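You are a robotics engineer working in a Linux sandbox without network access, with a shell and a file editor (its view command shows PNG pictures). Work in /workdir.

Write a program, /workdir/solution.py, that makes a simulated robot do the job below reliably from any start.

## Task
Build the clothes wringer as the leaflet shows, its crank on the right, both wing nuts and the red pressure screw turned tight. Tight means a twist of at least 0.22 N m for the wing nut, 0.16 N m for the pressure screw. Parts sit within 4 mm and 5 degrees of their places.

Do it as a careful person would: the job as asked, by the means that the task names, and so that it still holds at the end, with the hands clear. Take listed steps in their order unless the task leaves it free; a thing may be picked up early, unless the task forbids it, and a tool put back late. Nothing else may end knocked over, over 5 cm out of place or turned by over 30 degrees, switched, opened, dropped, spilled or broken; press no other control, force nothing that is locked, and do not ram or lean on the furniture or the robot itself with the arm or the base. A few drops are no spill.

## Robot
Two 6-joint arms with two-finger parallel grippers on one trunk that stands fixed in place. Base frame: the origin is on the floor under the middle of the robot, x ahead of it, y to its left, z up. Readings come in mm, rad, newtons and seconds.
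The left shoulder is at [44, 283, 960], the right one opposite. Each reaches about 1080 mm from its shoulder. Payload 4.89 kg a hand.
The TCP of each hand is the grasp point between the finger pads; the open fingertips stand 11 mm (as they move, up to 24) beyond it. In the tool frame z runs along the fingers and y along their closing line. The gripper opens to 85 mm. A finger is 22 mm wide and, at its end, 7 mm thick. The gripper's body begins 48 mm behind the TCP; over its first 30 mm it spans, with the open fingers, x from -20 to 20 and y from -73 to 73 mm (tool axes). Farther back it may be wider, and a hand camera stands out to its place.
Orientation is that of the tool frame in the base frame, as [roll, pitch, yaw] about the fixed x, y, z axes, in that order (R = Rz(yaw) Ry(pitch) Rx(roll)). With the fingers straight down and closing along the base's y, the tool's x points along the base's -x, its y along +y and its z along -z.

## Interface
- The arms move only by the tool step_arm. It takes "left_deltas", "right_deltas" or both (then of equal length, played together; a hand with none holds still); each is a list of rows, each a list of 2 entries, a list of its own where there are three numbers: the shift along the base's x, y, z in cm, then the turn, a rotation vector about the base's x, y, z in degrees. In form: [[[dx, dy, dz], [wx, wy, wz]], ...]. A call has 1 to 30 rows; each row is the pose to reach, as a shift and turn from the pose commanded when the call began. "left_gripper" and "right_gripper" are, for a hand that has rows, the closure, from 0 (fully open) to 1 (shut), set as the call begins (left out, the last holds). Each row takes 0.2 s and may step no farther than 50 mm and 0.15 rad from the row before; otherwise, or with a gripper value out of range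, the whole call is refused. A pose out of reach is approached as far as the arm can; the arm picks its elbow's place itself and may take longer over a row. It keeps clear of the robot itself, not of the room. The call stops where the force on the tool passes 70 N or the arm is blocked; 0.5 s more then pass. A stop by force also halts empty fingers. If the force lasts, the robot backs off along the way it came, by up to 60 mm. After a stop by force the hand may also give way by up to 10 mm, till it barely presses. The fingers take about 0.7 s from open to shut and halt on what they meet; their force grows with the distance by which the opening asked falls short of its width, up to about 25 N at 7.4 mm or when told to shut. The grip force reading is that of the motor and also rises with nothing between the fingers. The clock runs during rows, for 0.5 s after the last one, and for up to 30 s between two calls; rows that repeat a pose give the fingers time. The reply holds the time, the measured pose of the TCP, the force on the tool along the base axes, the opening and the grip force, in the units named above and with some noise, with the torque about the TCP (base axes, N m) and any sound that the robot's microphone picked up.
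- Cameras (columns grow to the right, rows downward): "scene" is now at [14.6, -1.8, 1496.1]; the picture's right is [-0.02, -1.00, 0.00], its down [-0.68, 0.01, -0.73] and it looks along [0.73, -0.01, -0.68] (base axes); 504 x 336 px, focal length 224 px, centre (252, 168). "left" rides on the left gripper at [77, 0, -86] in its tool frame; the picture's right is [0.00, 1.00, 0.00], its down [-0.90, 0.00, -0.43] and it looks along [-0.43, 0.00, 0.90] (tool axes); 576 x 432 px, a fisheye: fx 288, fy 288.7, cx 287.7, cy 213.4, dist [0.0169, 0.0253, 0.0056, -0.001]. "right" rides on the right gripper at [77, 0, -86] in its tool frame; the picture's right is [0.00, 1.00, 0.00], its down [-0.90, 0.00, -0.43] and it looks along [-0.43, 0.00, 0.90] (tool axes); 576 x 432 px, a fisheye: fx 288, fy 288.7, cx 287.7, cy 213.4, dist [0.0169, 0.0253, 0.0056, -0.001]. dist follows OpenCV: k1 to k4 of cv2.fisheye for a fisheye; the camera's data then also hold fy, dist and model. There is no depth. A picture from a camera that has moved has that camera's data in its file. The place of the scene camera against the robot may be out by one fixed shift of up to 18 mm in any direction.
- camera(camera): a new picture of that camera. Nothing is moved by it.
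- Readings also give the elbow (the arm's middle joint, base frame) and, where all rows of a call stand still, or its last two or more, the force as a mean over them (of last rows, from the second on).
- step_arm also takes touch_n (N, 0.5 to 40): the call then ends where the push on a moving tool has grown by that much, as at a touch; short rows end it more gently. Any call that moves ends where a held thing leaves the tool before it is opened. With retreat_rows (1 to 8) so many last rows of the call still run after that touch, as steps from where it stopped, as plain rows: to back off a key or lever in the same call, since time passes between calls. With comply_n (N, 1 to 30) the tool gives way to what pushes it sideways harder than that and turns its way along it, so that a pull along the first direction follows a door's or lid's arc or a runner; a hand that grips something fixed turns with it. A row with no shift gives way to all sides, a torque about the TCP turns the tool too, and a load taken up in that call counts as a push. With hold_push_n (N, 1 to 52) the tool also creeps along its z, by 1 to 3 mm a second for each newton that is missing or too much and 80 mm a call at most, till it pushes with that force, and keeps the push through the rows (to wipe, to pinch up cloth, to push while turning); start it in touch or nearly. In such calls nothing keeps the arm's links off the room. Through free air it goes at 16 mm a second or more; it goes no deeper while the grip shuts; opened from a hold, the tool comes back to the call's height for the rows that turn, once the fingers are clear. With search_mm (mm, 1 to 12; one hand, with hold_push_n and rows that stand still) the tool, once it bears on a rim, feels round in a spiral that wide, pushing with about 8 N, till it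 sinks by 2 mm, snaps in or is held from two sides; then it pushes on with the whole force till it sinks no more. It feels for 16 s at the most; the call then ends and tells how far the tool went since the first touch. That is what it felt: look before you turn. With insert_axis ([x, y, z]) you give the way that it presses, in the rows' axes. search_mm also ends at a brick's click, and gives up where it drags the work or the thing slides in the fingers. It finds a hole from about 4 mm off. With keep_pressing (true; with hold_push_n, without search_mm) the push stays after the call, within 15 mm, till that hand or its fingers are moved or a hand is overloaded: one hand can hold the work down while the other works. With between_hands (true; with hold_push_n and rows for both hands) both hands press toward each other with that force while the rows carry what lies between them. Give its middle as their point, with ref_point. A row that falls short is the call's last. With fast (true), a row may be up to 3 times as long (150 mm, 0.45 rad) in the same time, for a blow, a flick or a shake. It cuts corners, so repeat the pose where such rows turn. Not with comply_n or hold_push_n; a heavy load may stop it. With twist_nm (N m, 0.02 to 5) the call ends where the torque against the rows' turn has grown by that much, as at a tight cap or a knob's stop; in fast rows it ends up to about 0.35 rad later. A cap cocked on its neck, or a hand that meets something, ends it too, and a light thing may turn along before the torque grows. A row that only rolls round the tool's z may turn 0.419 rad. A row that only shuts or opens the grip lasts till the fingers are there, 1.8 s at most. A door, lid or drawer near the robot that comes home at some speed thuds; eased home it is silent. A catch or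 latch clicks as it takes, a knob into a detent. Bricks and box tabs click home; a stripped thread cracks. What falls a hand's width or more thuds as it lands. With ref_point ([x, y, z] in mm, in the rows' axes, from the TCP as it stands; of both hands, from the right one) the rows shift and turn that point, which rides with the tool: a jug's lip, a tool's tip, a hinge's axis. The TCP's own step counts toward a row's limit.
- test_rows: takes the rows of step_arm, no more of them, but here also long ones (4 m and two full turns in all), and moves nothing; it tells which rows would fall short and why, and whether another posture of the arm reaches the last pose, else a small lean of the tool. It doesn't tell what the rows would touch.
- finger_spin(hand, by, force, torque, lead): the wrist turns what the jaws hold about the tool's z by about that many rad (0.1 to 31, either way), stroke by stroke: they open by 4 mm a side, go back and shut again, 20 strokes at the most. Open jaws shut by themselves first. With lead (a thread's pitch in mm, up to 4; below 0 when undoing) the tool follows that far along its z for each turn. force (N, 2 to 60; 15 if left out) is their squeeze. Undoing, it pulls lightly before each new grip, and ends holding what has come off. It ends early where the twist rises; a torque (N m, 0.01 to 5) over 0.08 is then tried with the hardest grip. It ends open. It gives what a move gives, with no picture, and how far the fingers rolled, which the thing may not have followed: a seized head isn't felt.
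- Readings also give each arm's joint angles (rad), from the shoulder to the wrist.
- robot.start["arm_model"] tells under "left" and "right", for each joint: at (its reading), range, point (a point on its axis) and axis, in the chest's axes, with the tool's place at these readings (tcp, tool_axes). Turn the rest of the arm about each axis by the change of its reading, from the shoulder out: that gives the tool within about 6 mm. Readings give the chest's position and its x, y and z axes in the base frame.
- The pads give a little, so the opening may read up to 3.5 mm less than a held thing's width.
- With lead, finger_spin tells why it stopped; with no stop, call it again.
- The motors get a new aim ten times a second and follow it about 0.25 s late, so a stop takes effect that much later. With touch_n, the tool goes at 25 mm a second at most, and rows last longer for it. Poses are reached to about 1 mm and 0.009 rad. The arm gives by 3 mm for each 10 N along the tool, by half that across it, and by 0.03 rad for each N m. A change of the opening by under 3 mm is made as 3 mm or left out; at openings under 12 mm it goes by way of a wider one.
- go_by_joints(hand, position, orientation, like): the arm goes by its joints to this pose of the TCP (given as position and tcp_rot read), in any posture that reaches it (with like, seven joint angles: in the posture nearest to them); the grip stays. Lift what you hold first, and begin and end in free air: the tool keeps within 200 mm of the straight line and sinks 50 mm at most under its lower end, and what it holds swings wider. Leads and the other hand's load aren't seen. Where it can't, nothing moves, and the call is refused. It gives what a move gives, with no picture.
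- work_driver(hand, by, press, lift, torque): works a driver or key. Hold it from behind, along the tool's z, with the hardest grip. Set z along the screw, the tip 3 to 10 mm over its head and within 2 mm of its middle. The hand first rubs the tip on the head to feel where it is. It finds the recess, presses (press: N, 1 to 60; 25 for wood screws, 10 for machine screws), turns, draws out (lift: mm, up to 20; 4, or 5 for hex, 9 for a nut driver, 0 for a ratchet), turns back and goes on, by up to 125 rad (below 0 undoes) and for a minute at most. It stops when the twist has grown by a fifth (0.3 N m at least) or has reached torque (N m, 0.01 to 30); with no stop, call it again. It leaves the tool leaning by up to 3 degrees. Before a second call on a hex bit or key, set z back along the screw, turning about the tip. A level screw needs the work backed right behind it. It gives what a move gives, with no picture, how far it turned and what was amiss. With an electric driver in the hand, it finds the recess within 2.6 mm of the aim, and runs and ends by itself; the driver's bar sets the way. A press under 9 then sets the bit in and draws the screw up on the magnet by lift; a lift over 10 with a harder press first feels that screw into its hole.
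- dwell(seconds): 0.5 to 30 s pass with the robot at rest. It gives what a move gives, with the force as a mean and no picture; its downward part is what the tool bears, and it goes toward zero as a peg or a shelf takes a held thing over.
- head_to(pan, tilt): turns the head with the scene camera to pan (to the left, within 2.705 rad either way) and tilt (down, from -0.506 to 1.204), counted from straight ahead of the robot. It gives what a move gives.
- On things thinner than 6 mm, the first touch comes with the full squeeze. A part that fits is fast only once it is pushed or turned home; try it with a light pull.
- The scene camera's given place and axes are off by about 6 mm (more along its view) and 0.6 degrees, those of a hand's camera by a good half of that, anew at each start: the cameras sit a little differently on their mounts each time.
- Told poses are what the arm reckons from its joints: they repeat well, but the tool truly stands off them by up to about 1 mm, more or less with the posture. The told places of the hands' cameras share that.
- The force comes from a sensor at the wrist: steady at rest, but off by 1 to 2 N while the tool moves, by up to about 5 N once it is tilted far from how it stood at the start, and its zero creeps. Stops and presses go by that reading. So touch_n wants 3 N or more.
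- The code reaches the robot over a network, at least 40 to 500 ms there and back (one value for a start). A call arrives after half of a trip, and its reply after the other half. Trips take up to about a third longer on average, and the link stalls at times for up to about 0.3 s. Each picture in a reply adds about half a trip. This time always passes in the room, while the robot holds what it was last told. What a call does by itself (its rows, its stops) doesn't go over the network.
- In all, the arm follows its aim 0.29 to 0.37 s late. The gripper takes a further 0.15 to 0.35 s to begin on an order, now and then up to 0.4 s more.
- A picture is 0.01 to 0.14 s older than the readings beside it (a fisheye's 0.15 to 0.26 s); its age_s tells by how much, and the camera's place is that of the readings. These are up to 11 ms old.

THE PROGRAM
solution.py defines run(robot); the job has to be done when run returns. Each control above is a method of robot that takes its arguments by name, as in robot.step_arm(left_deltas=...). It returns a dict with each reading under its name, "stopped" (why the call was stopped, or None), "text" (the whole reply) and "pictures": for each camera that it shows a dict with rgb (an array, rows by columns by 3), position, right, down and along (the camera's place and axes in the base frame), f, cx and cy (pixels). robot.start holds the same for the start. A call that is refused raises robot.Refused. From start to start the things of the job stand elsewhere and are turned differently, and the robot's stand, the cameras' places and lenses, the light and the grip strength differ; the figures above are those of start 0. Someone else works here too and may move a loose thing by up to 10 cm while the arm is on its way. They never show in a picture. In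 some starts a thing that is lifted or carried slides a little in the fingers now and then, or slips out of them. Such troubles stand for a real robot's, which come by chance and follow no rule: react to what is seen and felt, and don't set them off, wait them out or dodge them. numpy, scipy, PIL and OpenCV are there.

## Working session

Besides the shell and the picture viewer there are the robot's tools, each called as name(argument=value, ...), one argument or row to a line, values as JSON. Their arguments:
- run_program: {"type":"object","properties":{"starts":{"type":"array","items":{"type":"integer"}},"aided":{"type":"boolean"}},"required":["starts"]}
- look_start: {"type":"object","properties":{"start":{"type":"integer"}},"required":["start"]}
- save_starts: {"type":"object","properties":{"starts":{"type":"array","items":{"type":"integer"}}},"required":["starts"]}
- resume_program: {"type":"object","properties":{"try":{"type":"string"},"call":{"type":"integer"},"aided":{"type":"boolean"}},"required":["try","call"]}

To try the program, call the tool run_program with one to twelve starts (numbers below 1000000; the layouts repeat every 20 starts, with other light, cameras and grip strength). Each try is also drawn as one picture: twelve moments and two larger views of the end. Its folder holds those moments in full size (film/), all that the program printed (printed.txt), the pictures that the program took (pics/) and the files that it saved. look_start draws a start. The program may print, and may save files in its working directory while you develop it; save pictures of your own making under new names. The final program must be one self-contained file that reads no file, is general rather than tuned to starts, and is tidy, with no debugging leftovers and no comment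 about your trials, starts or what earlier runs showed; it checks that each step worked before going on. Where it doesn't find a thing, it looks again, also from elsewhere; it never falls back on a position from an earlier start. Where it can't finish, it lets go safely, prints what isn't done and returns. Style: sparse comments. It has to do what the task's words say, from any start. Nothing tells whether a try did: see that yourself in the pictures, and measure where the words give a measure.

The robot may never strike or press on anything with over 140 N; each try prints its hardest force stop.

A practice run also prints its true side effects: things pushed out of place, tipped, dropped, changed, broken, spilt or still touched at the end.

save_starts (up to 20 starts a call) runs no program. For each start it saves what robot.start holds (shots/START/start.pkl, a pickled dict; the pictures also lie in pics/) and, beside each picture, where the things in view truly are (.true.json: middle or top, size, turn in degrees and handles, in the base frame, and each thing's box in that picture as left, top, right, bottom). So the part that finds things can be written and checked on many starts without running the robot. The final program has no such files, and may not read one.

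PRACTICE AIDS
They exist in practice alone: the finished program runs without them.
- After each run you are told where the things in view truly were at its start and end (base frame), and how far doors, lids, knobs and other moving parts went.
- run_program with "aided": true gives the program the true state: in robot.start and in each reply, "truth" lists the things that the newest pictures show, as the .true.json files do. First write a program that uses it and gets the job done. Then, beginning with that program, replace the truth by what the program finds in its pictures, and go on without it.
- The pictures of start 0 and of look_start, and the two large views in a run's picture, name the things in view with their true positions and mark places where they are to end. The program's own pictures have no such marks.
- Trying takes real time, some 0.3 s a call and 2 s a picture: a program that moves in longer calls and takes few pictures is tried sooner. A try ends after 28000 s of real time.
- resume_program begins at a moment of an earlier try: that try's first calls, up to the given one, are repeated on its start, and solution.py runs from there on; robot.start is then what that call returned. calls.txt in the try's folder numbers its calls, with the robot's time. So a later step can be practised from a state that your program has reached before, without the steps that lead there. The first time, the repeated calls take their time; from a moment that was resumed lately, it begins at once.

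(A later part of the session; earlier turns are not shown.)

```bash
cd /workdir && cat src/i_threads.py src/j_run.py
```

```text
# ---------------------------------------------------------------- turning nuts and the screw

NOTCH = 7.5
STIFF = 0.1


class Wrench:
    """A hand that turns a nut or the screw clockwise, between the headings top and end: to and fro while the thread
    runs free, in one short pull once it is stiff. The side forces tell it where to grip (centre) and what to turn
    about (axis)."""

    def __init__(self, cell, part):
        self.cell, self.part, self.thread, self.wide = cell, part, part.kind.thread, part.kind.thread.span + 14
        self.centre = self.axis = shift(*part.T[:2, 3], (cell.frame @ part.seat)[2, 3] + self.thread.level)
        cost, self.arm, self.hold, self.top, self.length = min(self.swings(), key=lambda swing: swing[0], default=[None] * 5)
        if cost is None:
            raise Setback(f"there is no way to turn the {part.kind.name}")
        self.end, self.zero = self.top - self.length, np.zeros(4)
        self.guard = 0.12 + 0.13 * np.hypot(*self.hold[:2, 2])  # a leaning hand feels twist less clearly
        note("swing", cost, self.arm.name, slope(self.hold[:3, 2], -EZ), self.top, self.length, (heading(part.T) - self.top + 30) % 180 - 30, part.stiff)

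    def swings(self):
        """Yields the cost, arm, hold, top and length of each stroke that there is room for."""
        obstacles = self.cell.obstacles(self.part)
        for arm, lean, flip in itertools.product(self.cell.arms, (0, 15, 30, 45, 60, 75), (0, 180)):
            beyond = 7 * np.sin(np.radians(lean)) - 5 * np.cos(np.radians(lean))
            hold = shift(beyond) @ tiptoe(lean, self.thread.core) @ rz(flip)
            tools = np.array([self.centre @ rz(-NOTCH * k) @ hold for k in range(48)])
            qs = arm.linkage.joints(tools)
            costs = np.where(arm.linkage.reaches(shift(z=45) @ tools), strain(qs), np.nan)
            within = np.flatnonzero(np.isfinite(costs))
            if len(within):
                rooms = clearance(arm.linkage.spheres(qs[within], hand_spheres(self.wide)), obstacles + [arm.other.parked], 2)
                costs[within[rooms < 0.9]] = np.nan
            for length, first in itertools.product((7, 4) if self.part.stiff else (24, 12), range(48)):
                run = (first + np.arange(length + 1)) % 48
                jump = np.abs(np.diff(qs[run], axis=0)).max()
                if np.isfinite(costs[run]).all() and jump < 0.4:
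                    cost = costs[run].max() + 12 / length + jump + np.abs(qs[run, 5]).max() / 10 + lean / 150
                    cost += self.cell.whims() / 2
                    if self.part.stiff:
                        # With a small lead the pads' edges drive the wings; at 90 degrees only friction on the tips does.
                        lead = (heading(self.part.T) + NOTCH * first + 30) % 180 - 30
                        cost += max(self.thread.lead - lead, 0) / 3 + max(lead - self.thread.lead - 10, 0) / 9
                    yield cost, arm, hold, -NOTCH * first, NOTCH * length

    def start(self):
        """The heading of the first grip."""
        if self.part.stiff:
            return self.top
        return self.end + (heading(self.part.T) - 20 * (self.length == 180) - self.end) % self.length

    def tool_at(self, angle, rise=0):
        return shift(z=rise) @ self.centre @ rz(angle) @ self.hold

    @property
    def left(self):
        """The degrees that remain of the stroke."""
        return (heading(self.arm.T @ inv(self.hold)) - self.end + 60) % 360 - 60

    def load(self, readings=1):
        """The force on the tool and its torque about the axis, as a mean over some readings."""
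        arm, loads = self.arm, []
        for k in range(readings):
            self.cell.follow(arm, [arm.T] * (k > 0))
            loads.append([*arm.force, arm.torque[2] + np.cross(arm.T[:3, 3] - self.axis[:3, 3], arm.force)[2] / 1000])
        note("   loads", [round(l[3], 2) for l in loads]) if readings > 1 else None
        return np.mean(loads, 0)

    @property
    def on_tips(self):
        return self.arm.width > self.thread.span - 5

    def grip(self):
        """Shuts the jaws on the hub; on the tips of the wings only so far that they cannot snap past them."""
        self.zero = self.load()
        self.cell.jaws(self.arm, self.thread.span - 3.5)
        if self.arm.width < self.thread.span - 2:
            with suppress(Slip):
                self.cell.jaws(self.arm, 0)
        note("  shut", self.arm.width, (self.load() - self.zero)[:3], (self.load() - self.zero)[3])
        if not self.thread.core - 5 < self.arm.width < self.thread.span + 3:
            raise Setback("the fingers missed the wings")
        self.centre = shift(*0.6 * (self.load() - self.zero)[:2] / GIVE) @ self.centre

    def release(self):
        with suppress(Slip):
            self.cell.jaws(self.arm, self.wide)

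    def turn(self, degrees, pace, twist):
        """Turns what the jaws hold, following the thread down and giving way to the present force;
        returns whether it has met this much more twist."""
        arm, ease = self.arm, shift(*(self.load() - self.zero)[:3] / GIVE)
        poses = [ease @ self.axis @ shift(z=(self.thread.pitch + 1) * angle / 360) @ rz(angle) @ inv(self.axis) @ arm.T
                 for angle in np.linspace(0, -degrees, int(degrees / pace) + 2)[1:]]
        stopped = self.cell.follow(arm, poses + poses[-1:] * 2, twist_nm=twist)
        note("  turn", stopped, self.left, (self.load() - self.zero)[:3], (self.load() - self.zero)[3], (arm.T - self.axis)[2, 3], self.axis[:2, 3], arm.width)
        return stopped

    def run_on(self):
        """Turns to the end of the stroke; returns False where the thread seems to get stiff on the way."""
        width, tips = self.arm.width, self.on_tips
        while self.left > 4:
            degrees = self.left / np.ceil(self.left / (32 if tips else 48))
            stopped = self.turn(degrees, 6, self.guard)
            if tips and abs(self.arm.width - width) > 0.85:
                raise Slip("the fingers slide over the wings")
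            if stopped or (self.load() - self.zero)[3] > self.guard - 0.02:
                return False
            if degrees > 25:
                error = np.linalg.solve(np.eye(2) - rz(-degrees)[:2, :2], (self.load() - self.zero)[:2] / GIVE)
                self.axis = shift(*np.clip(0.3 * error, -0.5, 0.5)) @ self.axis
        return True

    def probe(self, degrees, twist):
        """Turns slowly up to this twist and lets go; returns the twist that it bore, against the reading with open jaws."""
        wanted = twist - (self.load() - self.zero)[3]
        if wanted > 0.04:
            self.turn(np.clip(0.8 * self.left, 1, degrees), 1.5, max(wanted, 0.12))
        held = self.load(3)
        self.release()
        twist = (held - self.load(3))[3]
        note("  probe", twist)
        return twist

    def run_down(self):
        """Turns till the thread gets stiff or the wings fall out of step; returns the twist that it has surely borne."""
        for _ in range(int(14 * 360 / self.length) + 30):
            if self.left < 4:
                back = [self.tool_at(angle) for angle in np.arange(self.end, self.top + 1, NOTCH)]
                self.cell.follow(self.arm, back + back[-1:] * 2)
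            self.grip()
            if self.thread.core + 4 < self.arm.width < self.thread.span - 2:
                return 0
            if self.run_on():
                self.release()
                continue
            twist = self.probe(6, 0.4)
            if twist > STIFF:
                self.part.stiff = True
                return twist - 0.15
        raise Setback(f"the {self.part.kind.name} does not get tight")

    def pull(self, enough):
        """Returns the twist that the thread has surely borne: in two probes running, or in one with much to spare."""
        self.part.pulls += 1
        twist = 0
        for _ in range(5):
            self.grip()
            tips, before = self.on_tips, twist
            twist = self.probe(7 if tips else 30, enough + 0.1)
            sure, self.part.stiff = max(min(before, twist), twist - 0.15), max(before, twist) > STIFF
            if sure > enough or self.left < 2 or (tips and twist < before - 0.03):
                break
        return sure

    def drive(self):
        """Returns whether the thread is tight."""
        enough = self.thread.tight + max(0.09 - 0.02 * self.part.pulls, 0.03)
        try:
            self.part.twist = self.pull(enough) if self.part.stiff else self.run_down()
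        except Slip:
            note("  slip", self.arm.width, self.left)
            self.part.stiff, self.part.twist = True, 0
        return self.part.twist > enough


class Builder(Fitter):
    def read_wings(self, part, views):
        """Finds a nut's or screw's heading and height on its thread; returns how far it has sunk."""
        seat = part.seat
        kind, others = part.kind, self.bodies(part)
        shifts, tried, found = rises(*np.arange(-16, 3, 1.0)), [], []
        for yaw in range(0, 180, 8):
            T = self.frame @ seat @ rz(yaw)
            scores = match(kind, T, views, None, others, shifts)
            tried.append((scores.max(), shift(*shifts[scores.argmax()]) @ T))
        for _, T in sorted(tried, key=lambda t: -t[0])[:4]:
            body = Body(kind.shape, T, (1.5, 1.5, 2, 0.02, 0.02, 0.15))
            fit([body], [view.but(play=(0.4, 0.001)) for view in views], others, (3, 2, 1.5))
            found.append(body)
        body = max(found, key=lambda b: b.support)
        note("wings", body.support, body.count, difference(inv(self.frame) @ body.T, seat), views=views, bodies=[body])
        if body.support < 0.25 or not sits(kind, body.T, self.frame @ seat):
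            part.seat = None
            raise Setback(f"the {kind.name} cannot be made out on its thread")
        part.T = body.T
        return (seat - inv(self.frame) @ body.T)[2, 3]

    def tighten(self, part):
        """Has one go at a nut or the screw; returns whether it is tight and has come down all the way."""
        wrench, points = Wrench(self, part), place(part.T, part.shape.points[::12])
        arm = wrench.arm
        self.park(arm.other)
        self.travel(arm, wrench.tool_at(wrench.top - wrench.length / 2, 45), wrench.wide)
        angles = np.linspace(wrench.end, wrench.top, 7)
        swept = [arm.cloud([wrench.tool_at(angle, rise) for angle in angles for rise in (0, 45)])]
        views = [self.view(arm)]
        views += filter(None, [self.look(arm.other, points, 170, 65, views, self.bodies(part), swept)])
        self.read_wings(part, views)
        wrench.centre = wrench.axis = shift(*part.T[:2, 3], wrench.centre[2, 3])
        self.travel(arm, wrench.tool_at(wrench.start(), 45))
        try:
            if self.feel(arm, wrench.tool_at(wrench.start())):
                raise Setback("the fingers met something")
            tight = wrench.drive()
        finally:
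            wrench.release()
            self.line(arm, shift(z=45) @ arm.T, 15)
            self.refind_frame()
        arm, views = self.nearest(points.mean(0)), []
        self.park(arm.other)
        for lean in (50, 65):
            views += filter(None, [self.look(arm, points, 170, lean, views, self.bodies(part))])
        if self.read_wings(part, views) < part.kind.thread.travel and tight:
            raise Setback(f"the {part.kind.name} jams before it is home")
        return tight

    def advance(self, kind, seat):
        """Makes the next move towards a filled seat; returns whether none is left to make."""
        part = next((part for part in self.parts if part.seat is seat), None)
        if part is None:
            self.step(kind, seat)
            return False
        if kind.thread and not self.tighten(part):
            return False
        tightness = f" and has borne a twist of {part.twist:.2f} N m or more" if kind.thread else ""
        print(f"The {kind.name} is in place{tightness}.")
        return True

    def stand_back(self):
        """Puts down what a hand still holds, and takes both hands clear."""
        for arm in self.arms:
            if arm.load:
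                plan = Planner(self, arm.load).aside()
                if plan is None:
                    raise Setback(f"there is no place for the {arm.load.kind.name}")
                self.put_down(plan.then)
        for arm in self.arms:
            self.park(arm)
        return True

    def persist(self, action, *arguments):
        """Repeats an action till it reports success, and starts afresh after each setback."""
        self.setbacks = 0
        for _ in range(60):
            try:
                self.recover()
                if action(*arguments):
                    return
            except (Setback, ValueError, LookupError) as trouble:
                note("setback", str(trouble) if isinstance(trouble, Setback) else traceback.format_exc()[-900:])
                self.setbacks += 1
                if self.setbacks > 12:
                    raise Setback(trouble)
                print(f"Trying again: {trouble}.")
                with suppress(Setback):
                    self.recover()
                    for arm in self.arms:
                        self.park(arm)
        raise Setback("the step does not come to an end")


def run(robot):
    builder, steps = Builder(robot), [(kind, seat) for kind in LEAFLET for seat in kind.seats]
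    try:
        builder.persist(builder.survey)
        while steps:
            builder.persist(builder.advance, *steps[0])
            del steps[0]
        print("The wringer is built, with both wing nuts and the pressure screw tight.")
    except Setback as trouble:
        print(f"Stopped: {trouble}. Not done: {', '.join(kind.name for kind, _ in steps)}.")
    try:
        builder.persist(builder.stand_back)
    except Setback as trouble:
        print(f"The hands are not clear: {trouble}.")
```

```bash
cd /workdir && cat src/f_cell.py src/b_shapes.py
```

```text
# ---------------------------------------------------------------- the robot and what it knows of the table

OPEN = 85
TOUCH = 4.0
GIVE = 5.0  # the newtons that push the tool aside by a millimetre
AIMS = np.array([rz(azimuth) @ ry(-lean) @ DOWN @ rz(roll) for lean in (5, 20, 35, 50, 65, 80)
                 for azimuth in range(0, 360, 90 if lean < 10 else 20) for roll in range(0, 360, 45)])


class Setback(Exception):
    """A step went wrong and has to be thought over."""


class OutOfReach(Setback):
    pass


class Slip(Setback):
    pass


class Part:
    def __init__(self, kind):
        self.kind, self.shape = kind, kind.shape
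        self.T, self.seat, self.misses = None, None, []
        self.stiff, self.pulls, self.twist = False, 0, 0

    @property
    def seated(self):
        return self.seat is not None

    @property
    def middle(self):
        return place(self.T, self.shape.middle)


class Arm:
    def __init__(self, name, side, start):
        self.name, self.side = name, side
        self.linkage = Linkage(side, np.add(start["chest position"], start["arm_model"][name]["point"][0]))
        self.home = shift(500, side * 440, 1080) @ DOWN
        self.mount, self.load, self.grip, self.other, self.way_out = np.eye(4), None, None, None, []
        self.jams = 0
        self.read(start)
        self.parked = self.cloud([self.home])

    def read(self, reply):
        get = lambda key: np.array(reply[f"{self.name}_{key}"], float)
        self.T = pose(get("position"), Rotation.from_euler("xyz", get("tcp_rot")).as_matrix())
        self.q, self.width = np.delete(get("joint angles"), 2), float(get("gripper_width"))
        self.force, self.torque = get("contact_force"), get("wrist_torque")
        if self.load:
            self.load.T = self.T @ self.grip

    @property
    def at_home(self):
        return apart(self.T, self.home)[0] < 20

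    def hand(self, width=None, slide=0):
        """The spheres of the hand and its load, in the tool's axes, with room for the load to pivot by so many degrees."""
        spheres = [hand_spheres(round(self.width if width is None else width))]
        if self.load:
            spheres += list(carried([ry(degrees) @ self.grip for degrees in {-slide, 0, slide}], self.load.shape.spheres))
        return np.vstack(spheres)

    def cloud(self, poses=()):
        qs = self.linkage.joints(poses, 0.1) if len(poses) else self.q
        return Cloud(self.linkage.spheres(qs, self.hand()).reshape(-1, 4)), np.eye(4)

    def blocker(self):
        return hand_shape(round(self.width)), self.T


class Cell:
    def __init__(self, robot):
        self.robot = robot
        self.arms = [Arm("left", 1, robot.start), Arm("right", -1, robot.start)]
        self.arms[0].other, self.arms[1].other = self.arms[::-1]
        self.board, self.frame, self.parts, self.close_ups, self.setbacks = None, None, [], [], 0

    def whims(self, shape=None):
        """Random costs that grow with the setbacks, so that a choice that fails is not made over and over."""
        return RANDOM.uniform(0, min(0.3 * self.setbacks, 1.5), shape)

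    def bodies(self, *without):
        """The frame and the parts, as pairs of shape and pose."""
        return [(FRAME, self.frame)] + [(p.shape, p.T) for p in self.parts if p.T is not None and p not in without]

    def obstacles(self, *without):
        if self.frame is None:
            return [(TRUNK, np.eye(4))]
        held = [arm.load for arm in self.arms]
        return ([(shape, self.board) for shape in (TABLE, BOARD, FIXTURES, KEEP_OUT)] + [(TRUNK, np.eye(4))]
                + self.bodies(*without, *held))

    def surroundings(self, arm):
        """What an arm keeps clear of on its free ways."""
        return self.obstacles() + [arm.other.cloud()] + ([] if self.board is None else [(LAYER, self.board)])

    def follow(self, arm, poses, width=None, **options):
        """Plays tool poses as rows; returns whether a touch or a twist ended them early."""
        base = arm.T
        if width is not None:
            options[arm.name + "_gripper"] = float(np.clip(1 - width / 85.3, 0, 1))
        for k in range(0, len(poses), 30):
            steps = [difference(T, base) for T in poses[k:k + 30]]
            rows = [[(d[:3] / 10).tolist(), np.degrees(d[3:]).tolist()] for d in steps]
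            try:
                reply = self.robot.step_arm(**{arm.name + "_deltas": rows}, **options)
            except self.robot.Refused as error:
                raise Setback(f"a move was refused: {error}")
            for each in self.arms:
                each.read(reply)
            stopped = reply["stopped"] or ""
            if "left the tool" in stopped or any(each.load and each.width < 1 for each in self.arms):
                raise Slip("the part slipped out of the fingers")
            if "asked" in stopped:
                return True
            if stopped:
                raise Setback(stopped)
            if len(poses) > 1 and "out of reach" in reply["text"]:
                note("  short", [l for l in reply["text"].split("\n") if "out of reach" in l], arm.T[:3, 3], arm.q)
                raise OutOfReach("a pose was out of reach")
            base = poses[k:k + 30][-1]
        return False

    def line(self, arm, goal, pace=30, **options):
        """Moves the tool straight to the goal, by pace mm a row."""
        mm, degrees = apart(goal, arm.T)
        count = int(max(mm / pace, degrees / 7)) + 1
        return self.follow(arm, [blend(arm.T, goal, (k + 1) / count) for k in range(count)] + [goal], **options)

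    def feel(self, arm, goal, force=TOUCH):
        """Moves the tool straight to the goal till it meets something twice in one place; returns whether it has."""
        touch = None
        while self.line(arm, goal, touch_n=force):
            if touch is not None and apart(goal, touch)[0] - apart(goal, arm.T)[0] < 2:
                return True
            touch = arm.T
        return False

    def settle(self, arm, goal):
        for _ in range(3):
            mm, degrees = apart(goal, arm.T)
            if mm < 0.25 and degrees < 0.12:
                break
            self.line(arm, goal, 10)

    def jaws(self, arm, width):
        self.follow(arm, [arm.T], width)

    def path_to(self, arm, goal, width=None):
        q = arm.linkage.joints(goal, 0.05)
        if np.isnan(q).any():
            return None
        for slide in (9, 0) if arm.load and arm.load.kind.long else (0,):
            hand = np.unique(np.vstack([arm.hand(None, slide), arm.hand(width)]), axis=0)
            path = find_path(arm.linkage, arm.q, q, hand, self.surroundings(arm))
            if path is not None:
                return path
        return None

    def travel(self, arm, goal, width=None, path=None):
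        path = self.path_to(arm, goal, width) if path is None else path
        if path is None and width is not None and width < arm.width:
            self.jaws(arm, width)
            path = self.path_to(arm, goal)
        if path is None:
            raise Setback("there is no free way for the arm")
        self.follow(arm, timed(arm.linkage, path) + [goal], width)

    def park(self, arm):
        if not arm.at_home:
            path = self.path_to(arm, arm.home)
            if path is None and not arm.other.at_home:
                self.travel(arm.other, arm.other.home)
            self.travel(arm, arm.home, path=path)

    def view(self, arm):
        picture = self.robot.camera(camera=arm.name)["pictures"][arm.name]
        return View(picture, arm.name, arm.mount, [(each.width, each.T) for each in (arm, arm.other)])

    def look(self, arm, points, distance, lean=25, unlike=(), hiders=(), shun=(), width=OPEN):
        """Takes a picture of the points from about this distance and lean, and from another side than the
        views in unlike. Returns None where the arm finds no such place."""
        centre, tools, reaches = points.mean(0), np.tile(AIMS @ ry(18), (3, 1, 1)), np.repeat((1, 1.3, 1.7), len(AIMS))
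        sights = np.tile(AIMS[:, :3, 2], (3, 1))
        tools[:, :3, 3] = centre - distance * reaches[:, None] * sights - tools[:, :3, :3] @ LENS
        qs = arm.linkage.joints(tools, -0.05)
        costs = 0.5 * np.abs(qs - arm.q).max(1) + strain(qs) + np.abs(slope(sights, -EZ) - lean) / 25 + 4 * (reaches - 1)
        costs += self.whims(len(costs)) / 2
        for view in unlike:
            costs += np.maximum(50 - slope(sights, centre - view.eye), 0) / 15
            costs += np.maximum(60 - slope(tools[:, :3, 1], view.T[:3, 0]), 0) / 60 * (view.name == arm.name)
        options = [(costs[k], qs[k], tools[k]) for k in np.argsort(costs)[:np.isfinite(costs).sum()]]
        obstacles, hand, rated = self.surroundings(arm) + list(shun), arm.hand(width), []
        for cost, q, T in options:
            if len(rated) > 4 and cost > sorted(r[0] for r in rated)[2]:
                break
            if clearance(arm.linkage.spheres(q, hand), obstacles, 18)[0] >= 18:
                eye = place(T, LENS)
                seen = unit(points - eye) @ T[:3, :3] @ SIGHT > 0.72
                for shape, at in [(hand_shape(width), T), arm.other.blocker(), *hiders]:
                    seen &= ~shape.blocks(place(inv(at), eye), place(inv(at), points))
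                rated.append((cost + 6 * (1 - seen.mean()), T))
        for _, T in sorted(rated, key=lambda r: r[0])[:6]:
            path = self.path_to(arm, T, width)
            if path is not None:
                with suppress(OutOfReach):
                    self.travel(arm, T, width, path)
                    return self.view(arm)
        return None


# ---------------------------------------------------------------- the wringer, its parts and the hand
# Frame axes: origin under the middle of the base, x away from the robot, y to the left.
# Long parts lie along their own x; a bearing's x is its axle, a nut's or screw's x runs through its wings.

POST_Y, POST_TOP, STUD_X, STUD_TOP, PEG_X, PEG_TOP, SLOT_FLOOR = 110, 178, 14, 212, -42, 112, 70
BOARD_THICKNESS, BOARD_FRONT = 9, -225
CRANK_ARM = box((131, 139), (-9, 9), (-70, 9))


def frame_shape():
    faces = (POST_Y - 8, POST_Y + 8)
    prong = prism([(8, SLOT_FLOOR), (19.3, SLOT_FLOOR), (19.3, POST_TOP), (10, POST_TOP), (8, 174)], 1, faces)
    post = [prism([(-56, 20), (56, 20), (56, 25.5), (19.3, 50), (-19.3, 50), (-56, 25.5)], 1, faces),
            box((-19.3, 19.3), faces, (50, SLOT_FLOOR)), *mirrored(0, prong),
            prism([(-19.3, 64), (-19.3, 94), (-66.5, 94), (-66.5, 88)], 1, faces),
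            rod(2, [(94, 4), (PEG_TOP - 2, 4), (PEG_TOP, 2.5)], (PEG_X, POST_Y), 12)]
    studs = [rod(2, [(POST_TOP, 3), (STUD_TOP - 2, 3), (STUD_TOP, 2)], (-s * STUD_X, s * POST_Y), 12) for s in (1, -1)]
    ribs = mirrored(0, box((31, 37), (-68, 68), (20, 24)))
    return Shape([box((-66, 66), (-128, 128), (0, 20)), *mirrored(1, *post), *ribs, *studs], 4)


def bearing_shape(back, groove, chamfer, mouth, half_groove, half_mouth):
    horn = [(half_groove, groove), (12.85, groove), (12.85, mouth), (half_mouth, mouth), (half_groove, chamfer)]
    flange = [box((8.8, 12.6), (-12.85, 12.85), (back, groove)), *mirrored(1, prism(horn, 0, (8.8, 12.6)))]
    walls = mirrored(1, box((-8.8, 8.8), (half_groove, 6.9), (groove, mouth)))
    return Shape([box((-8.8, 8.8), (-6.9, 6.9), (back, groove)), *walls, *mirrored(0, *flange)], 1.5)


def roller_shape(crank):
    solids = [rod(0, [(-78.2, 17), (-76.2, 19), (76.2, 19), (78.2, 17)], sides=32),
              rod(0, [(-94.5, 7.3), (94.5, 7.3)], sides=16),
              rod(0, [(-126, 4.2), (131 if crank else 126, 4.2)], sides=12)]
    if crank:
        solids += [CRANK_ARM, rod(0, [(139, 5.5), (171, 11), (181, 10), (185, 7)], (0, -62), 16)]
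    return Shape(solids, 4)


def spring_shape():
    arch = [(0, 17.2), (24, 16.1), (48, 12.7), (100, 0), (120, 0)]
    leaves = [prism([a, b, (b[0], b[1] + t), (a[0], a[1] + t)], 1, (-6.7, 6.7))
              for a, b, t in zip(arch, arch[1:], (6, 6, 3, 3))]
    return Shape(mirrored(0, *leaves, box((120, 128), (-12, 12), (0, 3)))
                 + [box((-7.5, 7.5), (-7.4, 7.4), (16, 23.5))], 3)


def bar_shape():
    holes = [(s * POST_Y, s * STUD_X, z, 3.75, up) for s in (1, -1) for z, up in ((0, -1), (20, 1))]
    return Shape([box((-128, 128), (-24, 24), (0, 20))], 4, holes + [(0, 0, 20, 12, 1), (0, 0, 20, 5.5, 1)])


def feed_shape():
    holes = [(s * POST_Y, 4.3, z, 4.7, up) for s in (1, -1) for z, up in ((0, -1), (8.7, 1))]
    return Shape([box((-125.5, 125.5), (-23, 22.4), (0, 8.7)), box((-125.5, 125.5), (-23, -12.5), (8.7, 20.4))], 4, holes)


def pan_shape():
    arc = np.radians([0, 30, 60, 90])
    outline = [(a * (x - 6 + 6 * np.cos(t)), b * (y - 6 + 6 * np.sin(t)), z)
               for x, y, z in ((98.7, 28.6, 15), (96, 26.5, 0)) for a in (1, -1) for b in (1, -1) for t in arc]
    return Shape([np.array(outline)], 4)


def nut_shape():
    wing = [(5.5, 2.1), (7.8, 2.1), (19.1, 10.9), (18.7, 15.8), (17.75, 19.8), (12.7, 21.1), (9.7, 18.5), (5.9, 8.55)]
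    return Shape([rod(2, [(0, 7.5), (8.3, 7.5)], sides=16), *mirrored(0, prism(wing, 1, (-2, 2)))], 1.5,
                 [(0, 0, 0, 3.2, -1), (0, 0, 8.3, 3.2, 1)])


def screw_shape():
    ball = rod(0, [(3 * np.sin(a), 3 * np.cos(a)) for a in np.radians([-75, -45, -15, 15, 45, 75])], sides=12)
    handle = (box((-22.1, 22.1), (-3, 3), (42.5, 48.5))[:, None] + ball).reshape(-1, 3)
    return Shape([rod(2, [(0, 4.2), (1, 4.8), (35, 4.8)], sides=12), rod(2, [(35, 8.8), (52.4, 8.8)], sides=16),
                  handle[ConvexHull(handle).vertices]], 2)


def fixtures_shape():
    """The rests, cradles, block and pegs of the parts board."""
    rests = [box((x - 4, x + 4), (y - 21, y + 21), (0, 7)) for x in (-26, -155) for y in (195, -347)]
    cradles = [box((x + d - 5, x + d + 5), (y - 14, y + 14), (0, 26))
               for x, y in ((-86, 274), (-90, -205)) for d in (-86, 86)]
    pegs = [box((-182.3, -177.7), (y - 2.3, y + 2.3), (0, 8)) for y in (20, -40)]
    return Shape([*rests, *cradles, *pegs, box((40, 60), (-252, -242), (0, 15)),
                  box((-195, -165), (-125, -95), (0, 40))], 4)


FRAME = frame_shape()
FIXTURES = fixtures_shape()
BOARD = Shape([box((BOARD_FRONT, 105), (-390, 390), (-BOARD_THICKNESS, 0))], 8)
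TABLE = Shape([box((-290, 600), (-1100, 700), (-70, -BOARD_THICKNESS))], 2000)
KEEP_OUT = Shape([box((112, 600), (-1100, -60), (-10, 135)), box((175, 600), (-1100, 500), (-10, 275))], 2000)
LAYER = Shape([box((-280, 130), (-480, 480), (-BOARD_THICKNESS, 30))], 2000)
TRUNK = Shape([box((-300, 50), (-90, 90), (0, 1600)), box((-300, 190), (-520, 520), (0, 860))], 2000)


def fingertip(width):
    """How far beyond the TCP the fingertips stand at this opening."""
    return np.sqrt(57.5 ** 2 - (width / 2 - 5.7) ** 2) - 33


def pads_shape(width):
    a, t = width / 2, fingertip(width)
    outline = [(s * (5 + 6 * np.cos(k)), t - 6 + 6 * np.sin(k)) for s in (1, -1) for k in np.linspace(0, np.pi / 2, 5)]
    outline += [(11, t - 37.5), (-11, t - 37.5)]
    rubber = prism(np.multiply(outline, (0.98, 1)), 1, (a, a + 1.4))
    return Shape(mirrored(1, rubber, prism(outline, 1, (a + 1.4, a + 6.5))), 2)


@lru_cache(None)
def hand_shape(width):
    """What a hand hides from a camera."""
    a, t = width / 2, fingertip(width)
    finger = [box((-12, 12), (a - 0.5, a + 7.5), (t - 38, t + 1)),
              prism([(a + 6, t - 6), (a + 12, t - 7), (a + 16, t - 36), (a + 6, t - 38)], 0, (-9, 9)),
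              prism([(a, t - 44), (a + 8, t - 37), (a + 33, t - 45), (70, -75), (62, -95), (6, -80)], 0, (-21, 21))]
    return Shape(mirrored(1, *finger) + [box((-22, 22), (-30, 30), (-100, -47)),
                                         rod(2, [(-300, 39), (-98, 39)], sides=8)], 2000)


def beads(a, b, radius, spacing=1.0):
    count = int(np.linalg.norm(np.subtract(a, b)) / (radius * spacing)) + 2
    return np.c_[np.linspace(a, b, count), np.full(count, radius)]


@lru_cache(None)
def hand_spheres(width):
    a, t = width / 2, fingertip(width)
    swing = np.arcsin(np.clip((a - 5.7) / 57.5, -1, 1))
    knuckle = (30.6 + 31.7 * np.cos(0.6 - swing), -83 + 31.7 * np.sin(0.6 - swing))
    finger = [beads((x, a + 3.25, t - start), (x, a + 3.25, t - 34), 3.25, 1.7)
              for x, start in ((-7.6, 5), (-2.7, 3.25), (2.7, 3.25), (7.6, 5))]
    finger += [beads((x, a + 7.5, t - 11), (x, a + 10, t - 36), 4, 1.6) for x in (-4, 4)]
    for x in (-1, 0, 1):
        finger += [beads((8 * x, a + 7, t - 44), (13 * x, 12.7, -77), 7, 1.5),
                   beads((8 * x, a + 25, t - 50), (13 * x, *knuckle), 7.5, 1.5),
                   beads((8 * x, a + 12, t - 44), (8 * x, a + 18, t - 46), 7)[1:2]]
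    finger = np.vstack(finger)
    ring = [(25 * np.cos(k), 25 * np.sin(k), -113, 15) for k in np.arange(8) * np.pi / 4]
    palm = [(x, y, z, 12) for x in (-9, 9) for y, z in ((-12, -60), (0, -59), (12, -60), (-32, -82), (32, -82))]
    camera = [(82, 0, -97, 19), (58, 0, -111, 12), (-37, 0, -92, 20), (-37, 0, -106, 20), (0, 0, -85, 24)]
    return np.vstack([finger, finger * (1, -1, 1, 1), ring, palm, camera, beads((0, 0, -135), (0, 0, -262), 41, 0.7)])
```

```bash
cd /workdir && cp -r src tmp/src_ctx12 && cat runs/028_start111/printed.txt && cat dev/pv.py && head -5 runs/028_start111/calls.txt && wc -l runs/028_start111/calls.txt && ls runs/028_start111/pics | wc -l; cat tmp/ed.py; cat tmp/p1.py
```

```text
The drip pan is in place.
The wooden bearing is in place.
The wooden bearing is in place.
The crank roller is in place.
The plain roller is in place.
The brass bearing is in place.
The brass bearing is in place.
Trying again: the part met something over its seat.
Trying again: the part met something over its seat.
The leaf spring is in place.
The top bar is in place.
The wing nut is in place and has borne a twist of 0.31 N m or more.
The wing nut is in place and has borne a twist of 0.39 N m or more.
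The pressure screw is in place and has borne a twist of 0.46 N m or more.
The feed board is in place.
The wringer is built, with both wing nuts and the pressure screw tight.
import sys
from PIL import Image
r=sys.argv[1]; import glob
fs=[glob.glob(f'/workdir/runs/{r}/pics/{int(a):03d}_*.png')[0] for a in sys.argv[2:]]
n=len(fs); c=2 if n<=4 else 3; s=1 if n<=4 else 0.75
w,h=int(576*s),int(432*s); o=Image.new('RGB',(w*min(c,n),h*((n+c-1)//c)))
for k,f in enumerate(fs): o.paste(Image.open(f).resize((w,h)),(w*(k%c),h*(k//c)))
o.save('/workdir/tmp/a.png')
1 2.5 s step_arm
2 2.8 s camera
3 5.8 s step_arm
4 6.1 s camera
5 11.2 s step_arm
1713 runs/028_start111/calls.txt
632
def sub(f,a,b,n=1):
    f='/workdir/src/'+f if '/' not in f else f
    s=open(f).read(); assert s.count(a)>=1,(f,a); assert n!=1 or s.count(a)==1,(f,a,s.count(a)); open(f,'w').write(s.replace(a,b))
def between(f,a,b,new):
    f='/workdir/src/'+f if '/' not in f else f
    s=open(f).read(); i=s.index(a); j=s.index(b,i) if b else len(s); open(f,'w').write(s[:i]+new+s[j:])
import sys,time; sys.path[:0]=['/workdir/dev','/workdir/tmp']
from ds import *; import fake,k as K
KN={k.name:k for k in LEAFLET}
def cell_of(n):
    c=Cell(fake.Fake(n,K)); F=pickle.load(open(f'/workdir/tmp/cal{n}.pkl','rb'))[0]; c.frame=F; c.board=F@shift(z=-1.2)
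    for nm,T in pickle.load(open(f'/workdir/tmp/found{n}.pkl','rb')):
        p=Part(KN[nm]); p.T=shift(z=np.clip(sunken(p.kind,T,c.board),0,4))@T; c.parts.append(p)
    return c
def desc(s): return '%s%.0f'%(s.arm.name[0],slope(s.tool[:3,2],-EZ))
if __name__=='__main__':
  only=[a for a in sys.argv[1:] if not a.isdigit()]
  for n in [int(a) for a in sys.argv[1:] if a.isdigit()]:
    c=cell_of(n); line=[]
    for kind in LEAFLET:
        ps=sorted([p for p in c.parts if p.kind is kind],key=lambda p:-p.middle[1])
        for p,seat in zip(ps,kind.seats):
            if not only or kind.name[:2] in only:
                t=time.time(); how,pl=Planner(c,p).plan(seat); t=time.time()-t
                line.append(kind.name[:2]+(':%s%.1f %s>%s'%(how[0].upper(),pl.cost,desc(pl.first),desc(pl.then) if how!='hand' else desc(pl.then[0])+desc(pl.then[1])) if pl else ':NONE')+(' %ds'%t if t>4 else ''))
            p.T=c.frame@seat
    print(n,' | '.join(line),flush=True)
```

```bash
cd /workdir && grep -h "descend" runs/02[4-7]_start*/log.txt | head -5; python3 - <<'E'
import glob,re,collections
d=collections.defaultdict(list)
for f in sorted(glob.glob('runs/02[4-7]_start*/log.txt')):
    kind=None
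    for l in open(f):
        if len(l)>600: continue
        m=re.search(r' plan ([a-z ]+?) (seat|hand|board|aside)',l)
        if m: kind=m.group(1)
        m=re.search(r'descend (-?[\d.]+)',l)
        if m: d[kind].append(float(m.group(1)))
for k,v in d.items(): print(k,len(v),sorted(round(x,1) for x in v)[::max(1,len(v)//40)])
E
```

```text
171 409s descend 0.51
209 482s descend -1.11
245 562s descend -1.59
281 635s descend -0.42
317 706s descend -1.10
drip pan 37 [-1.4, -1.1, -1.0, -0.9, -0.9, -0.8, -0.8, -0.6, -0.3, -0.1, -0.1, 0.0, 0.1, 0.1, 0.2, 0.3, 0.4, 0.5, 0.5, 0.6, 0.6, 0.6, 0.8, 1.0, 1.0, 1.1, 1.1, 1.2, 1.2, 1.3, 1.4, 1.6, 1.7, 1.7, 1.8, 1.8, 3.1]
wooden bearing 90 [-2.2, -1.9, -1.6, -1.6, -1.6, -1.6, -1.6, -1.5, -1.5, -1.5, -1.4, -1.4, -1.4, -1.3, -1.3, -1.3, -1.2, -1.2, -1.2, -1.1, -1.1, -1.1, -1.1, -1.0, -1.0, -0.9, -0.9, -0.8, -0.8, -0.7, -0.7, -0.7, -0.6, -0.6, -0.6, -0.4, 82.7, 87.3, 92.1, 93.3, 94.0, 94.4, 95.4, 96.5, 102.9]
crank roller 36 [-1.6, -1.2, -1.2, -1.1, -1.1, -1.1, -1.0, -1.0, -1.0, -1.0, -0.9, -0.9, -0.9, -0.9, -0.8, -0.8, -0.8, -0.8, -0.7, -0.6, -0.5, -0.5, -0.5, -0.5, -0.4, -0.4, -0.4, -0.4, -0.3, -0.3, -0.3, -0.3, -0.3, -0.0, 0.0, 0.1]
plain roller 35 [-1.8, -1.6, -1.6, -1.6, -1.5, -1.5, -1.4, -1.4, -1.4, -1.4, -1.4, -1.4, -1.3, -1.3, -1.3, -1.3, -1.2, -1.2, -1.2, -1.2, -1.2, -1.1, -1.1, -1.0, -0.9, -0.9, -0.9, -0.9, -0.9, -0.8, -0.8, -0.7, -0.6, -0.6, -0.6]
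brass bearing 79 [-1.3, -1.2, -1.2, -1.1, -1.1, -1.0, -1.0, -1.0, -1.0, -0.9, -0.9, -0.9, -0.9, -0.8, -0.8, -0.8, -0.8, -0.8, -0.8, -0.8, -0.8, -0.8, -0.8, -0.8, -0.7, -0.7, -0.7, -0.7, -0.7, -0.7, -0.7, -0.6, -0.6, -0.6, -0.6, -0.6, -0.6, -0.6, -0.6, -0.6, -0.6, -0.6, -0.6, -0.6, -0.6, -0.5, -0.5, -0.5, -0.5, -0.5, -0.5, -0.5, -0.5, -0.4, -0.4, -0.4, -0.4, -0.4, -0.4, -0.4, -0.3, -0.3, -0.3, -0.3, -0.3, -0.2, -0.2, -0.2, -0.1, 1.4, 31.2, 32.8, 35.6, 37.1, 39.0, 42.0, 42.4, 42.6, 56.2]
leaf spring 35 [-1.3, -1.3, -1.1, -1.1, -1.0, -1.0, -1.0, -1.0, -0.9, -0.9, -0.9, -0.9, -0.9, -0.9, -0.9, -0.8, -0.8, -0.8, -0.7, -0.7, -0.7, -0.7, -0.6, -0.6, -0.6, -0.6, -0.6, -0.6, -0.6, -0.5, -0.5, -0.5, -0.3, -0.2, -0.2]
top bar 35 [-0.1, 0.0, 0.1, 0.1, 0.1, 0.2, 0.2, 0.2, 0.2, 0.2, 0.2, 0.3, 0.3, 0.3, 0.3, 0.4, 0.4, 0.4, 0.4, 0.4, 0.5, 0.5, 0.5, 0.5, 0.5, 0.5, 0.6, 0.7, 0.7, 0.7, 0.8, 0.9, 0.9, 1.2, 1.5]
wing nut 72 [-2.2, -2.1, -2.0, -1.9, -1.9, -1.9, -1.8, -1.7, -1.7, -1.7, -1.7, -1.7, -1.6, -1.6, -1.6, -1.6, -1.6, -1.6, -1.6, -1.5, -1.5, -1.5, -1.5, -1.5, -1.4, -1.4, -1.4, -1.4, -1.4, -1.3, -1.3, -1.3, -1.3, -1.2, -1.2, -1.2, -1.2, -1.2, -1.1, -1.1, -1.1, -1.1, -1.0, -1.0, -0.9, -0.9, -0.9, -0.8, -0.8, -0.8, -0.8, -0.8, -0.8, -0.7, -0.7, -0.6, -0.6, -0.5, -0.5, -0.4, -0.4, -0.4, -0.3, -0.3, -0.3, -0.2, -0.1, 0.2, 0.3, 0.6, 4.5, 4.9]
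pressure screw 35 [-1.8, -1.6, -1.5, -1.5, -1.5, -1.5, -1.3, -1.3, -1.3, -1.3, -1.3, -1.2, -1.2, -1.2, -1.2, -1.2, -1.1, -1.1, -1.1, -1.1, -1.0, -0.9, -0.9, -0.9, -0.9, -0.8, -0.8, -0.5, -0.5, -0.3, -0.3, -0.1, 0.1, 0.1, 1.4]
feed 60 [-1.9, -1.1, -1.1, -0.5, -0.5, -0.4, -0.4, -0.3, -0.3, -0.2, -0.1, -0.1, 0.1, 0.2, 0.2, 0.2, 0.3, 0.3, 0.3, 0.3, 0.3, 0.5, 0.5, 0.5, 0.6, 0.7, 0.8, 0.8, 0.8, 0.9, 0.9, 1.0, 1.0, 1.0, 1.0, 1.1, 1.1, 1.1, 1.3, 1.4, 1.4, 1.5, 1.6, 1.9, 1.9, 1.9, 1.9, 2.2, 2.2, 2.3, 4.7, 8.1, 9.9, 16.2, 16.5, 16.5, 17.2, 17.8, 18.2, 19.7]
```

```bash
cd /workdir && ls runs/028_start111/ runs/028_start111/film; ls runs/028_start111/pics | sed -n 1,8p; cat runs/028_start111/pics/150_*.json | head -c 900; echo; awk '$4=="camera"{n++; if(n%10==0) printf "%d:%s ", n,$2}' runs/028_start111/calls.txt
```

```text
runs/028_start111/:
calls.txt
film
film.png
pics
printed.txt
solution.py

runs/028_start111/film:
00_0s.png
01_118s.png
02_199s.png
03_398s.png
04_622s.png
05_1068s.png
06_1321s.png
07_1815s.png
08_2236s.png
09_3050s.png
10_3563s.png
11_4128s.png
000_left.json
000_left.png
000_right.json
000_right.png
000_scene.json
000_scene.png
002_left.json
002_left.png
{"position": [770.9, 70.1, 982.8], "right": [-0.1305, 0.1172, -0.9845], "down": [0.5427, 0.8395, 0.028], "along": [0.8298, -0.5307, -0.1731], "f": 288.0, "cx": 287.7, "cy": 213.4, "fy": 288.7, "dist": [0.0169, 0.0253, 0.0056, -0.001], "model": "fisheye", "age_s": 0.185}
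10:53.4 20:149.0 30:219.4 40:296.3 50:386.5 60:470.3 70:538.9 80:606.6 90:684.4 100:803.5 110:860.8 120:939.8 130:1002.5 140:1474.6 150:1610.1 160:1772.5 170:1863.5 180:2010.3 190:2134.0 200:2298.1 210:2514.2 220:2633.3 230:2791.6 240:2906.7 250:3090.4 260:3180.4 270:3267.3 280:3325.4 290:3916.7 300:4009.9 310:4083.8 
```

```bash
cd /workdir && ls runs/028_start111/pics/*.png | sed -n 100,140p | xargs -n1 basename | tr '\n' ' '; echo; awk '$2>790 && $2<1010' runs/028_start111/calls.txt | awk '{printf "%s:%s:%s ",$1,$2,substr($4,1,1)}'
```

```text
1363_right.png 1365_right.png 1367_right.png 1369_right.png 1371_left.png 137_right.png 1386_left.png 1388_left.png 1391_right.png 1393_right.png 1395_right.png 1397_right.png 1399_right.png 1401_right.png 1403_right.png 1411_right.png 1414_right.png 1416_left.png 1419_right.png 141_right.png 1420_left.png 1422_left.png 1429_right.png 1430_left.png 1433_left.png 1435_right.png 143_left.png 147_right.png 148_left.png 150_left.png 1689_left.png 1691_left.png 1694_right.png 1696_right.png 1698_right.png 169_right.png 1700_right.png 1702_right.png 1704_left.png 170_left.png 1719_left.png 
329:793.0:s 330:794.2:s 331:798.9:s 332:803.1:s 333:803.5:c 334:804.0:c 335:807.0:s 336:810.6:s 337:812.5:s 338:814.1:s 339:816.1:s 340:816.4:c 341:817.0:c 342:822.9:s 343:824.1:s 344:827.2:s 345:827.6:c 346:832.6:s 347:832.9:c 348:836.5:s 349:840.2:s 350:840.5:c 351:841.0:c 352:845.0:s 353:845.3:c 354:849.6:s 355:851.1:s 356:852.5:s 357:855.7:s 358:857.3:s 359:860.0:s 360:860.3:c 361:860.8:c 362:865.8:s 363:868.7:s 364:869.0:c 365:872.9:s 366:873.2:c 367:877.8:s 368:878.2:c 369:880.2:s 370:883.6:s 371:885.1:s 372:886.5:s 373:887.9:s 374:890.4:s 375:892.5:s 376:892.8:c 377:894.8:s 378:908.5:s 379:908.8:c 380:914.1:s 381:914.4:c 382:918.0:s 383:920.5:s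 384:920.9:c 385:921.4:c 386:925.8:s 387:926.2:c 388:928.8:s 389:930.2:s 390:931.7:s 391:935.4:s 392:937.2:s 393:939.5:s 394:939.8:c 395:940.4:c 396:945.3:s 397:948.6:s 398:949.0:c 399:953.3:s 400:953.6:c 401:960.9:s 402:961.3:c 403:963.0:s 404:966.5:s 405:967.9:s 406:969.3:s 407:970.7:s 408:973.2:s 409:975.3:s 410:975.6:c 411:977.3:s 412:982.9:s 413:983.2:c 414:989.4:s 415:989.7:c 416:992.5:s 417:994.7:s 418:995.0:c 419:995.6:c 420:1002.2:s 421:1002.5:c 422:1005.8:s 423:1007.2:s 424:1008.6:s 
```

```bash
cd /workdir && python3 dev/pv.py 028_start111 360 361 364 366 368 376
```

```text
Traceback (most recent call last):
  File "/workdir/dev/pv.py", line 4, in <module>
    fs=[glob.glob(f'/workdir/runs/{r}/pics/{int(a):03d}_*.png')[0] for a in sys.argv[2:]]
        ~~~~~~~~~~~~~~~~~~~~~~~~~~~~~~~~~~~~~~~~~~~~~~~~~~~~~~~^^^
IndexError: list index out of range
```

View /workdir/tmp/a.png

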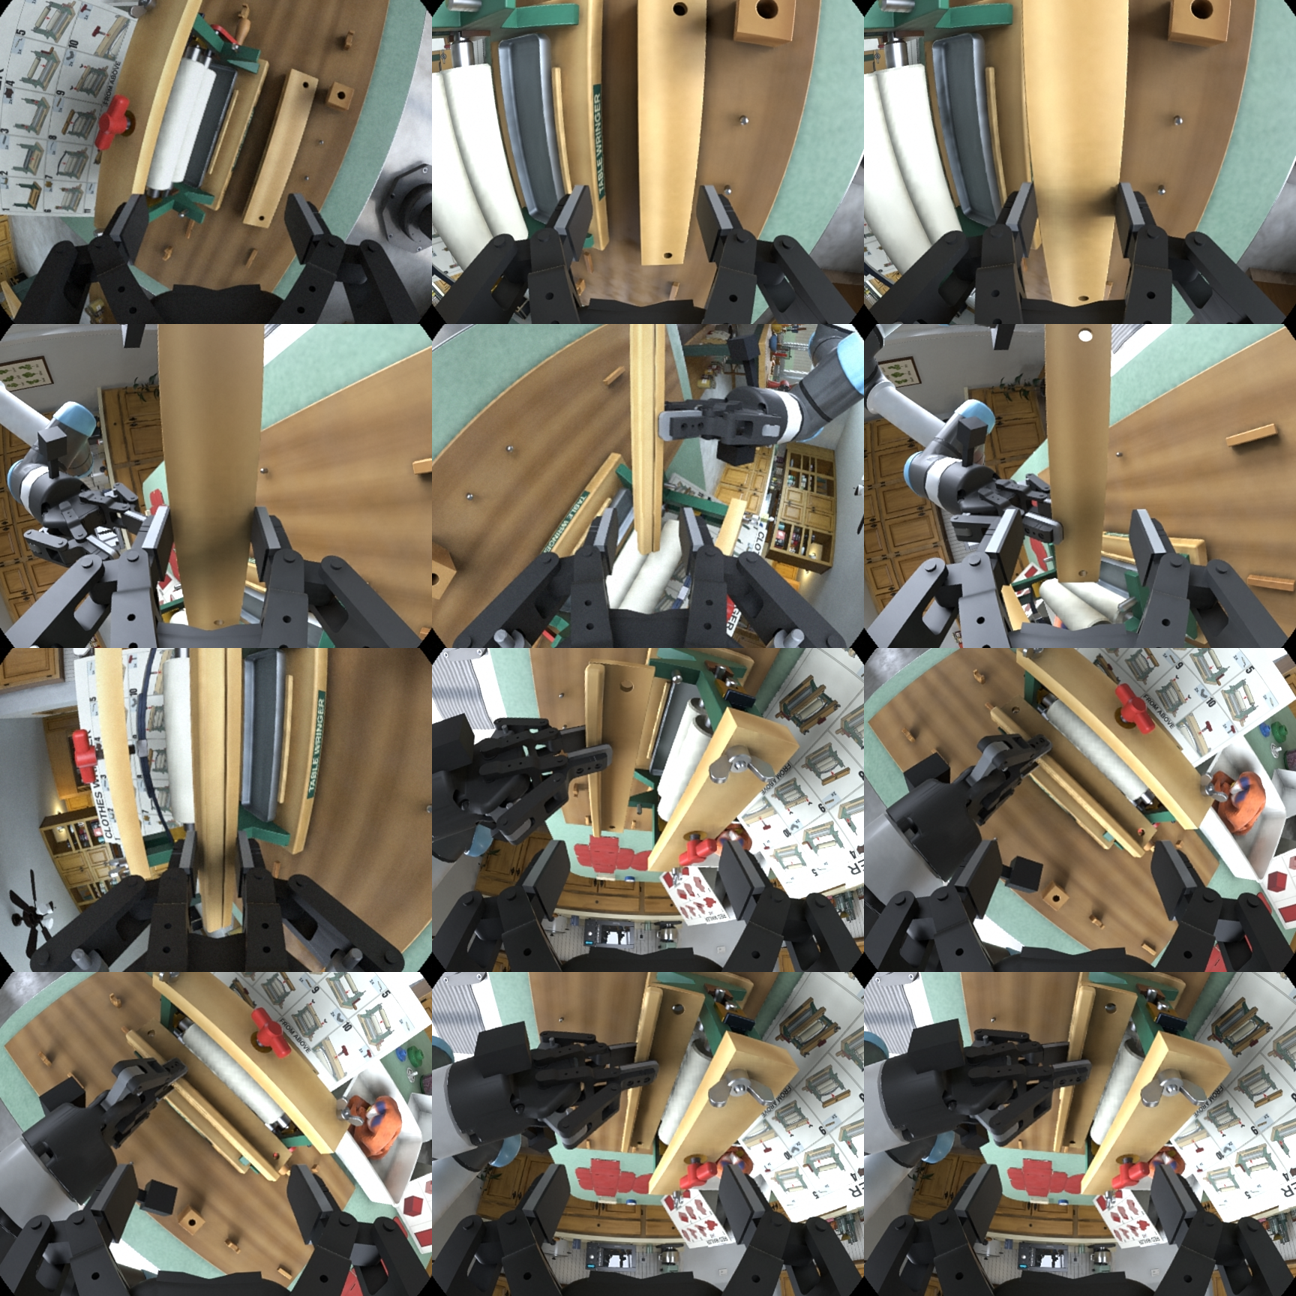

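```bash
cd /workdir && ls runs/028_start111/pics/*.png | xargs -n1 basename | sort -n | awk -F_ '$1>325 && $1<430' | tr '\n' ' '
```

```text
328_right.png 330_right.png 333_right.png 341_right.png 344_right.png 346_left.png 351_right.png 353_left.png 363_right.png 366_left.png 377_right.png 378_left.png 385_left.png 386_right.png 390_left.png 392_right.png 395_left.png 396_right.png 398_right.png 406_left.png 407_right.png 410_left.png 412_left.png 414_left.png 422_left.png 426_left.png 428_right.png 
```

```bash
cd /workdir && python3 dev/pv.py 028_start111 385 386 390 392 395 396 398 406 407
```

```text
(no output)
```

View /workdir/tmp/a.png

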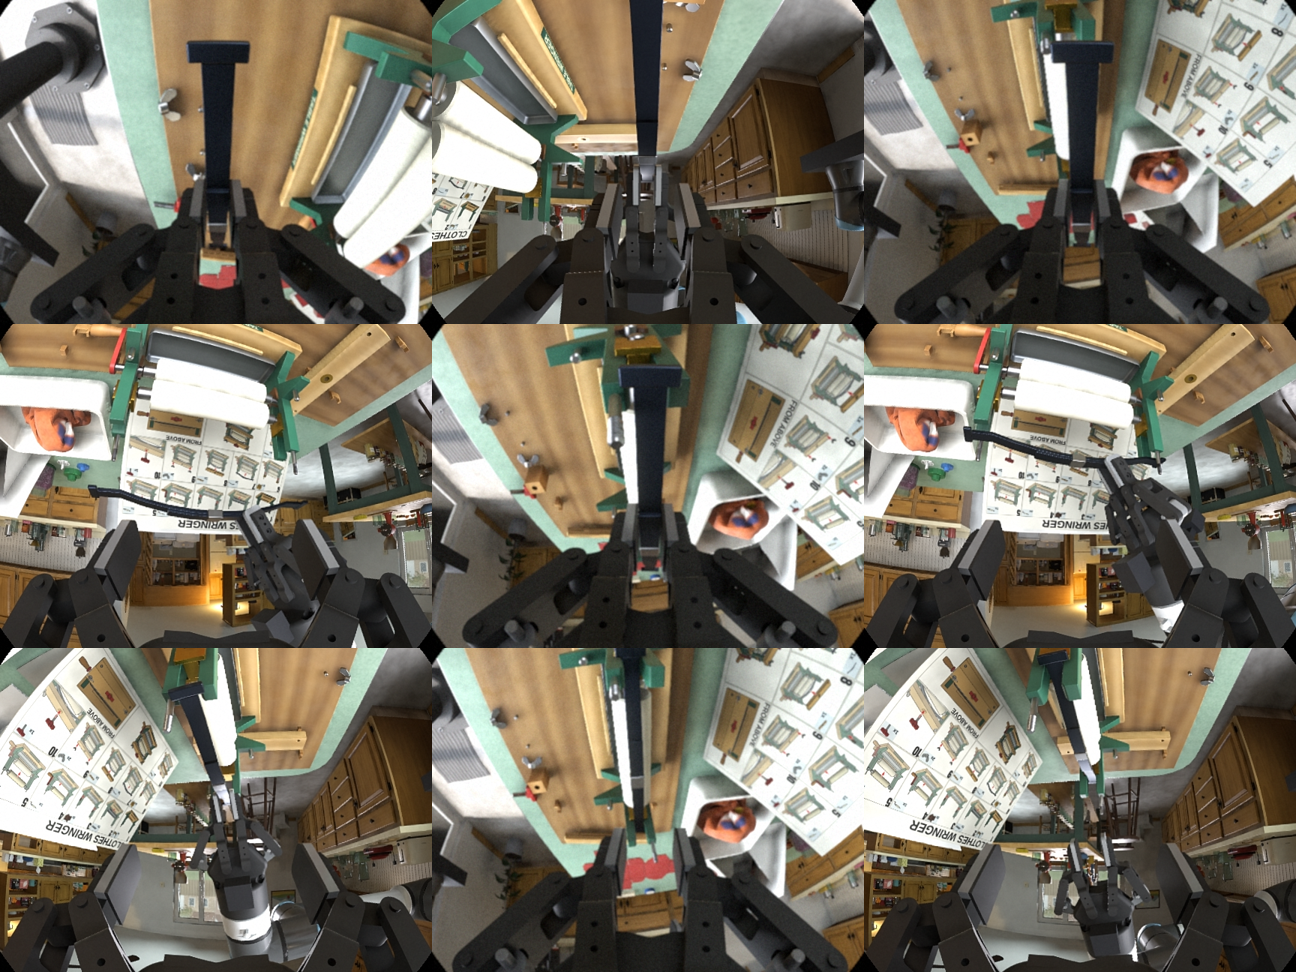

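```bash
cd /workdir && python3 dev/pv.py 028_start111 333 341 344 346 351 353 363 366 377
```

```text
(no output)
```

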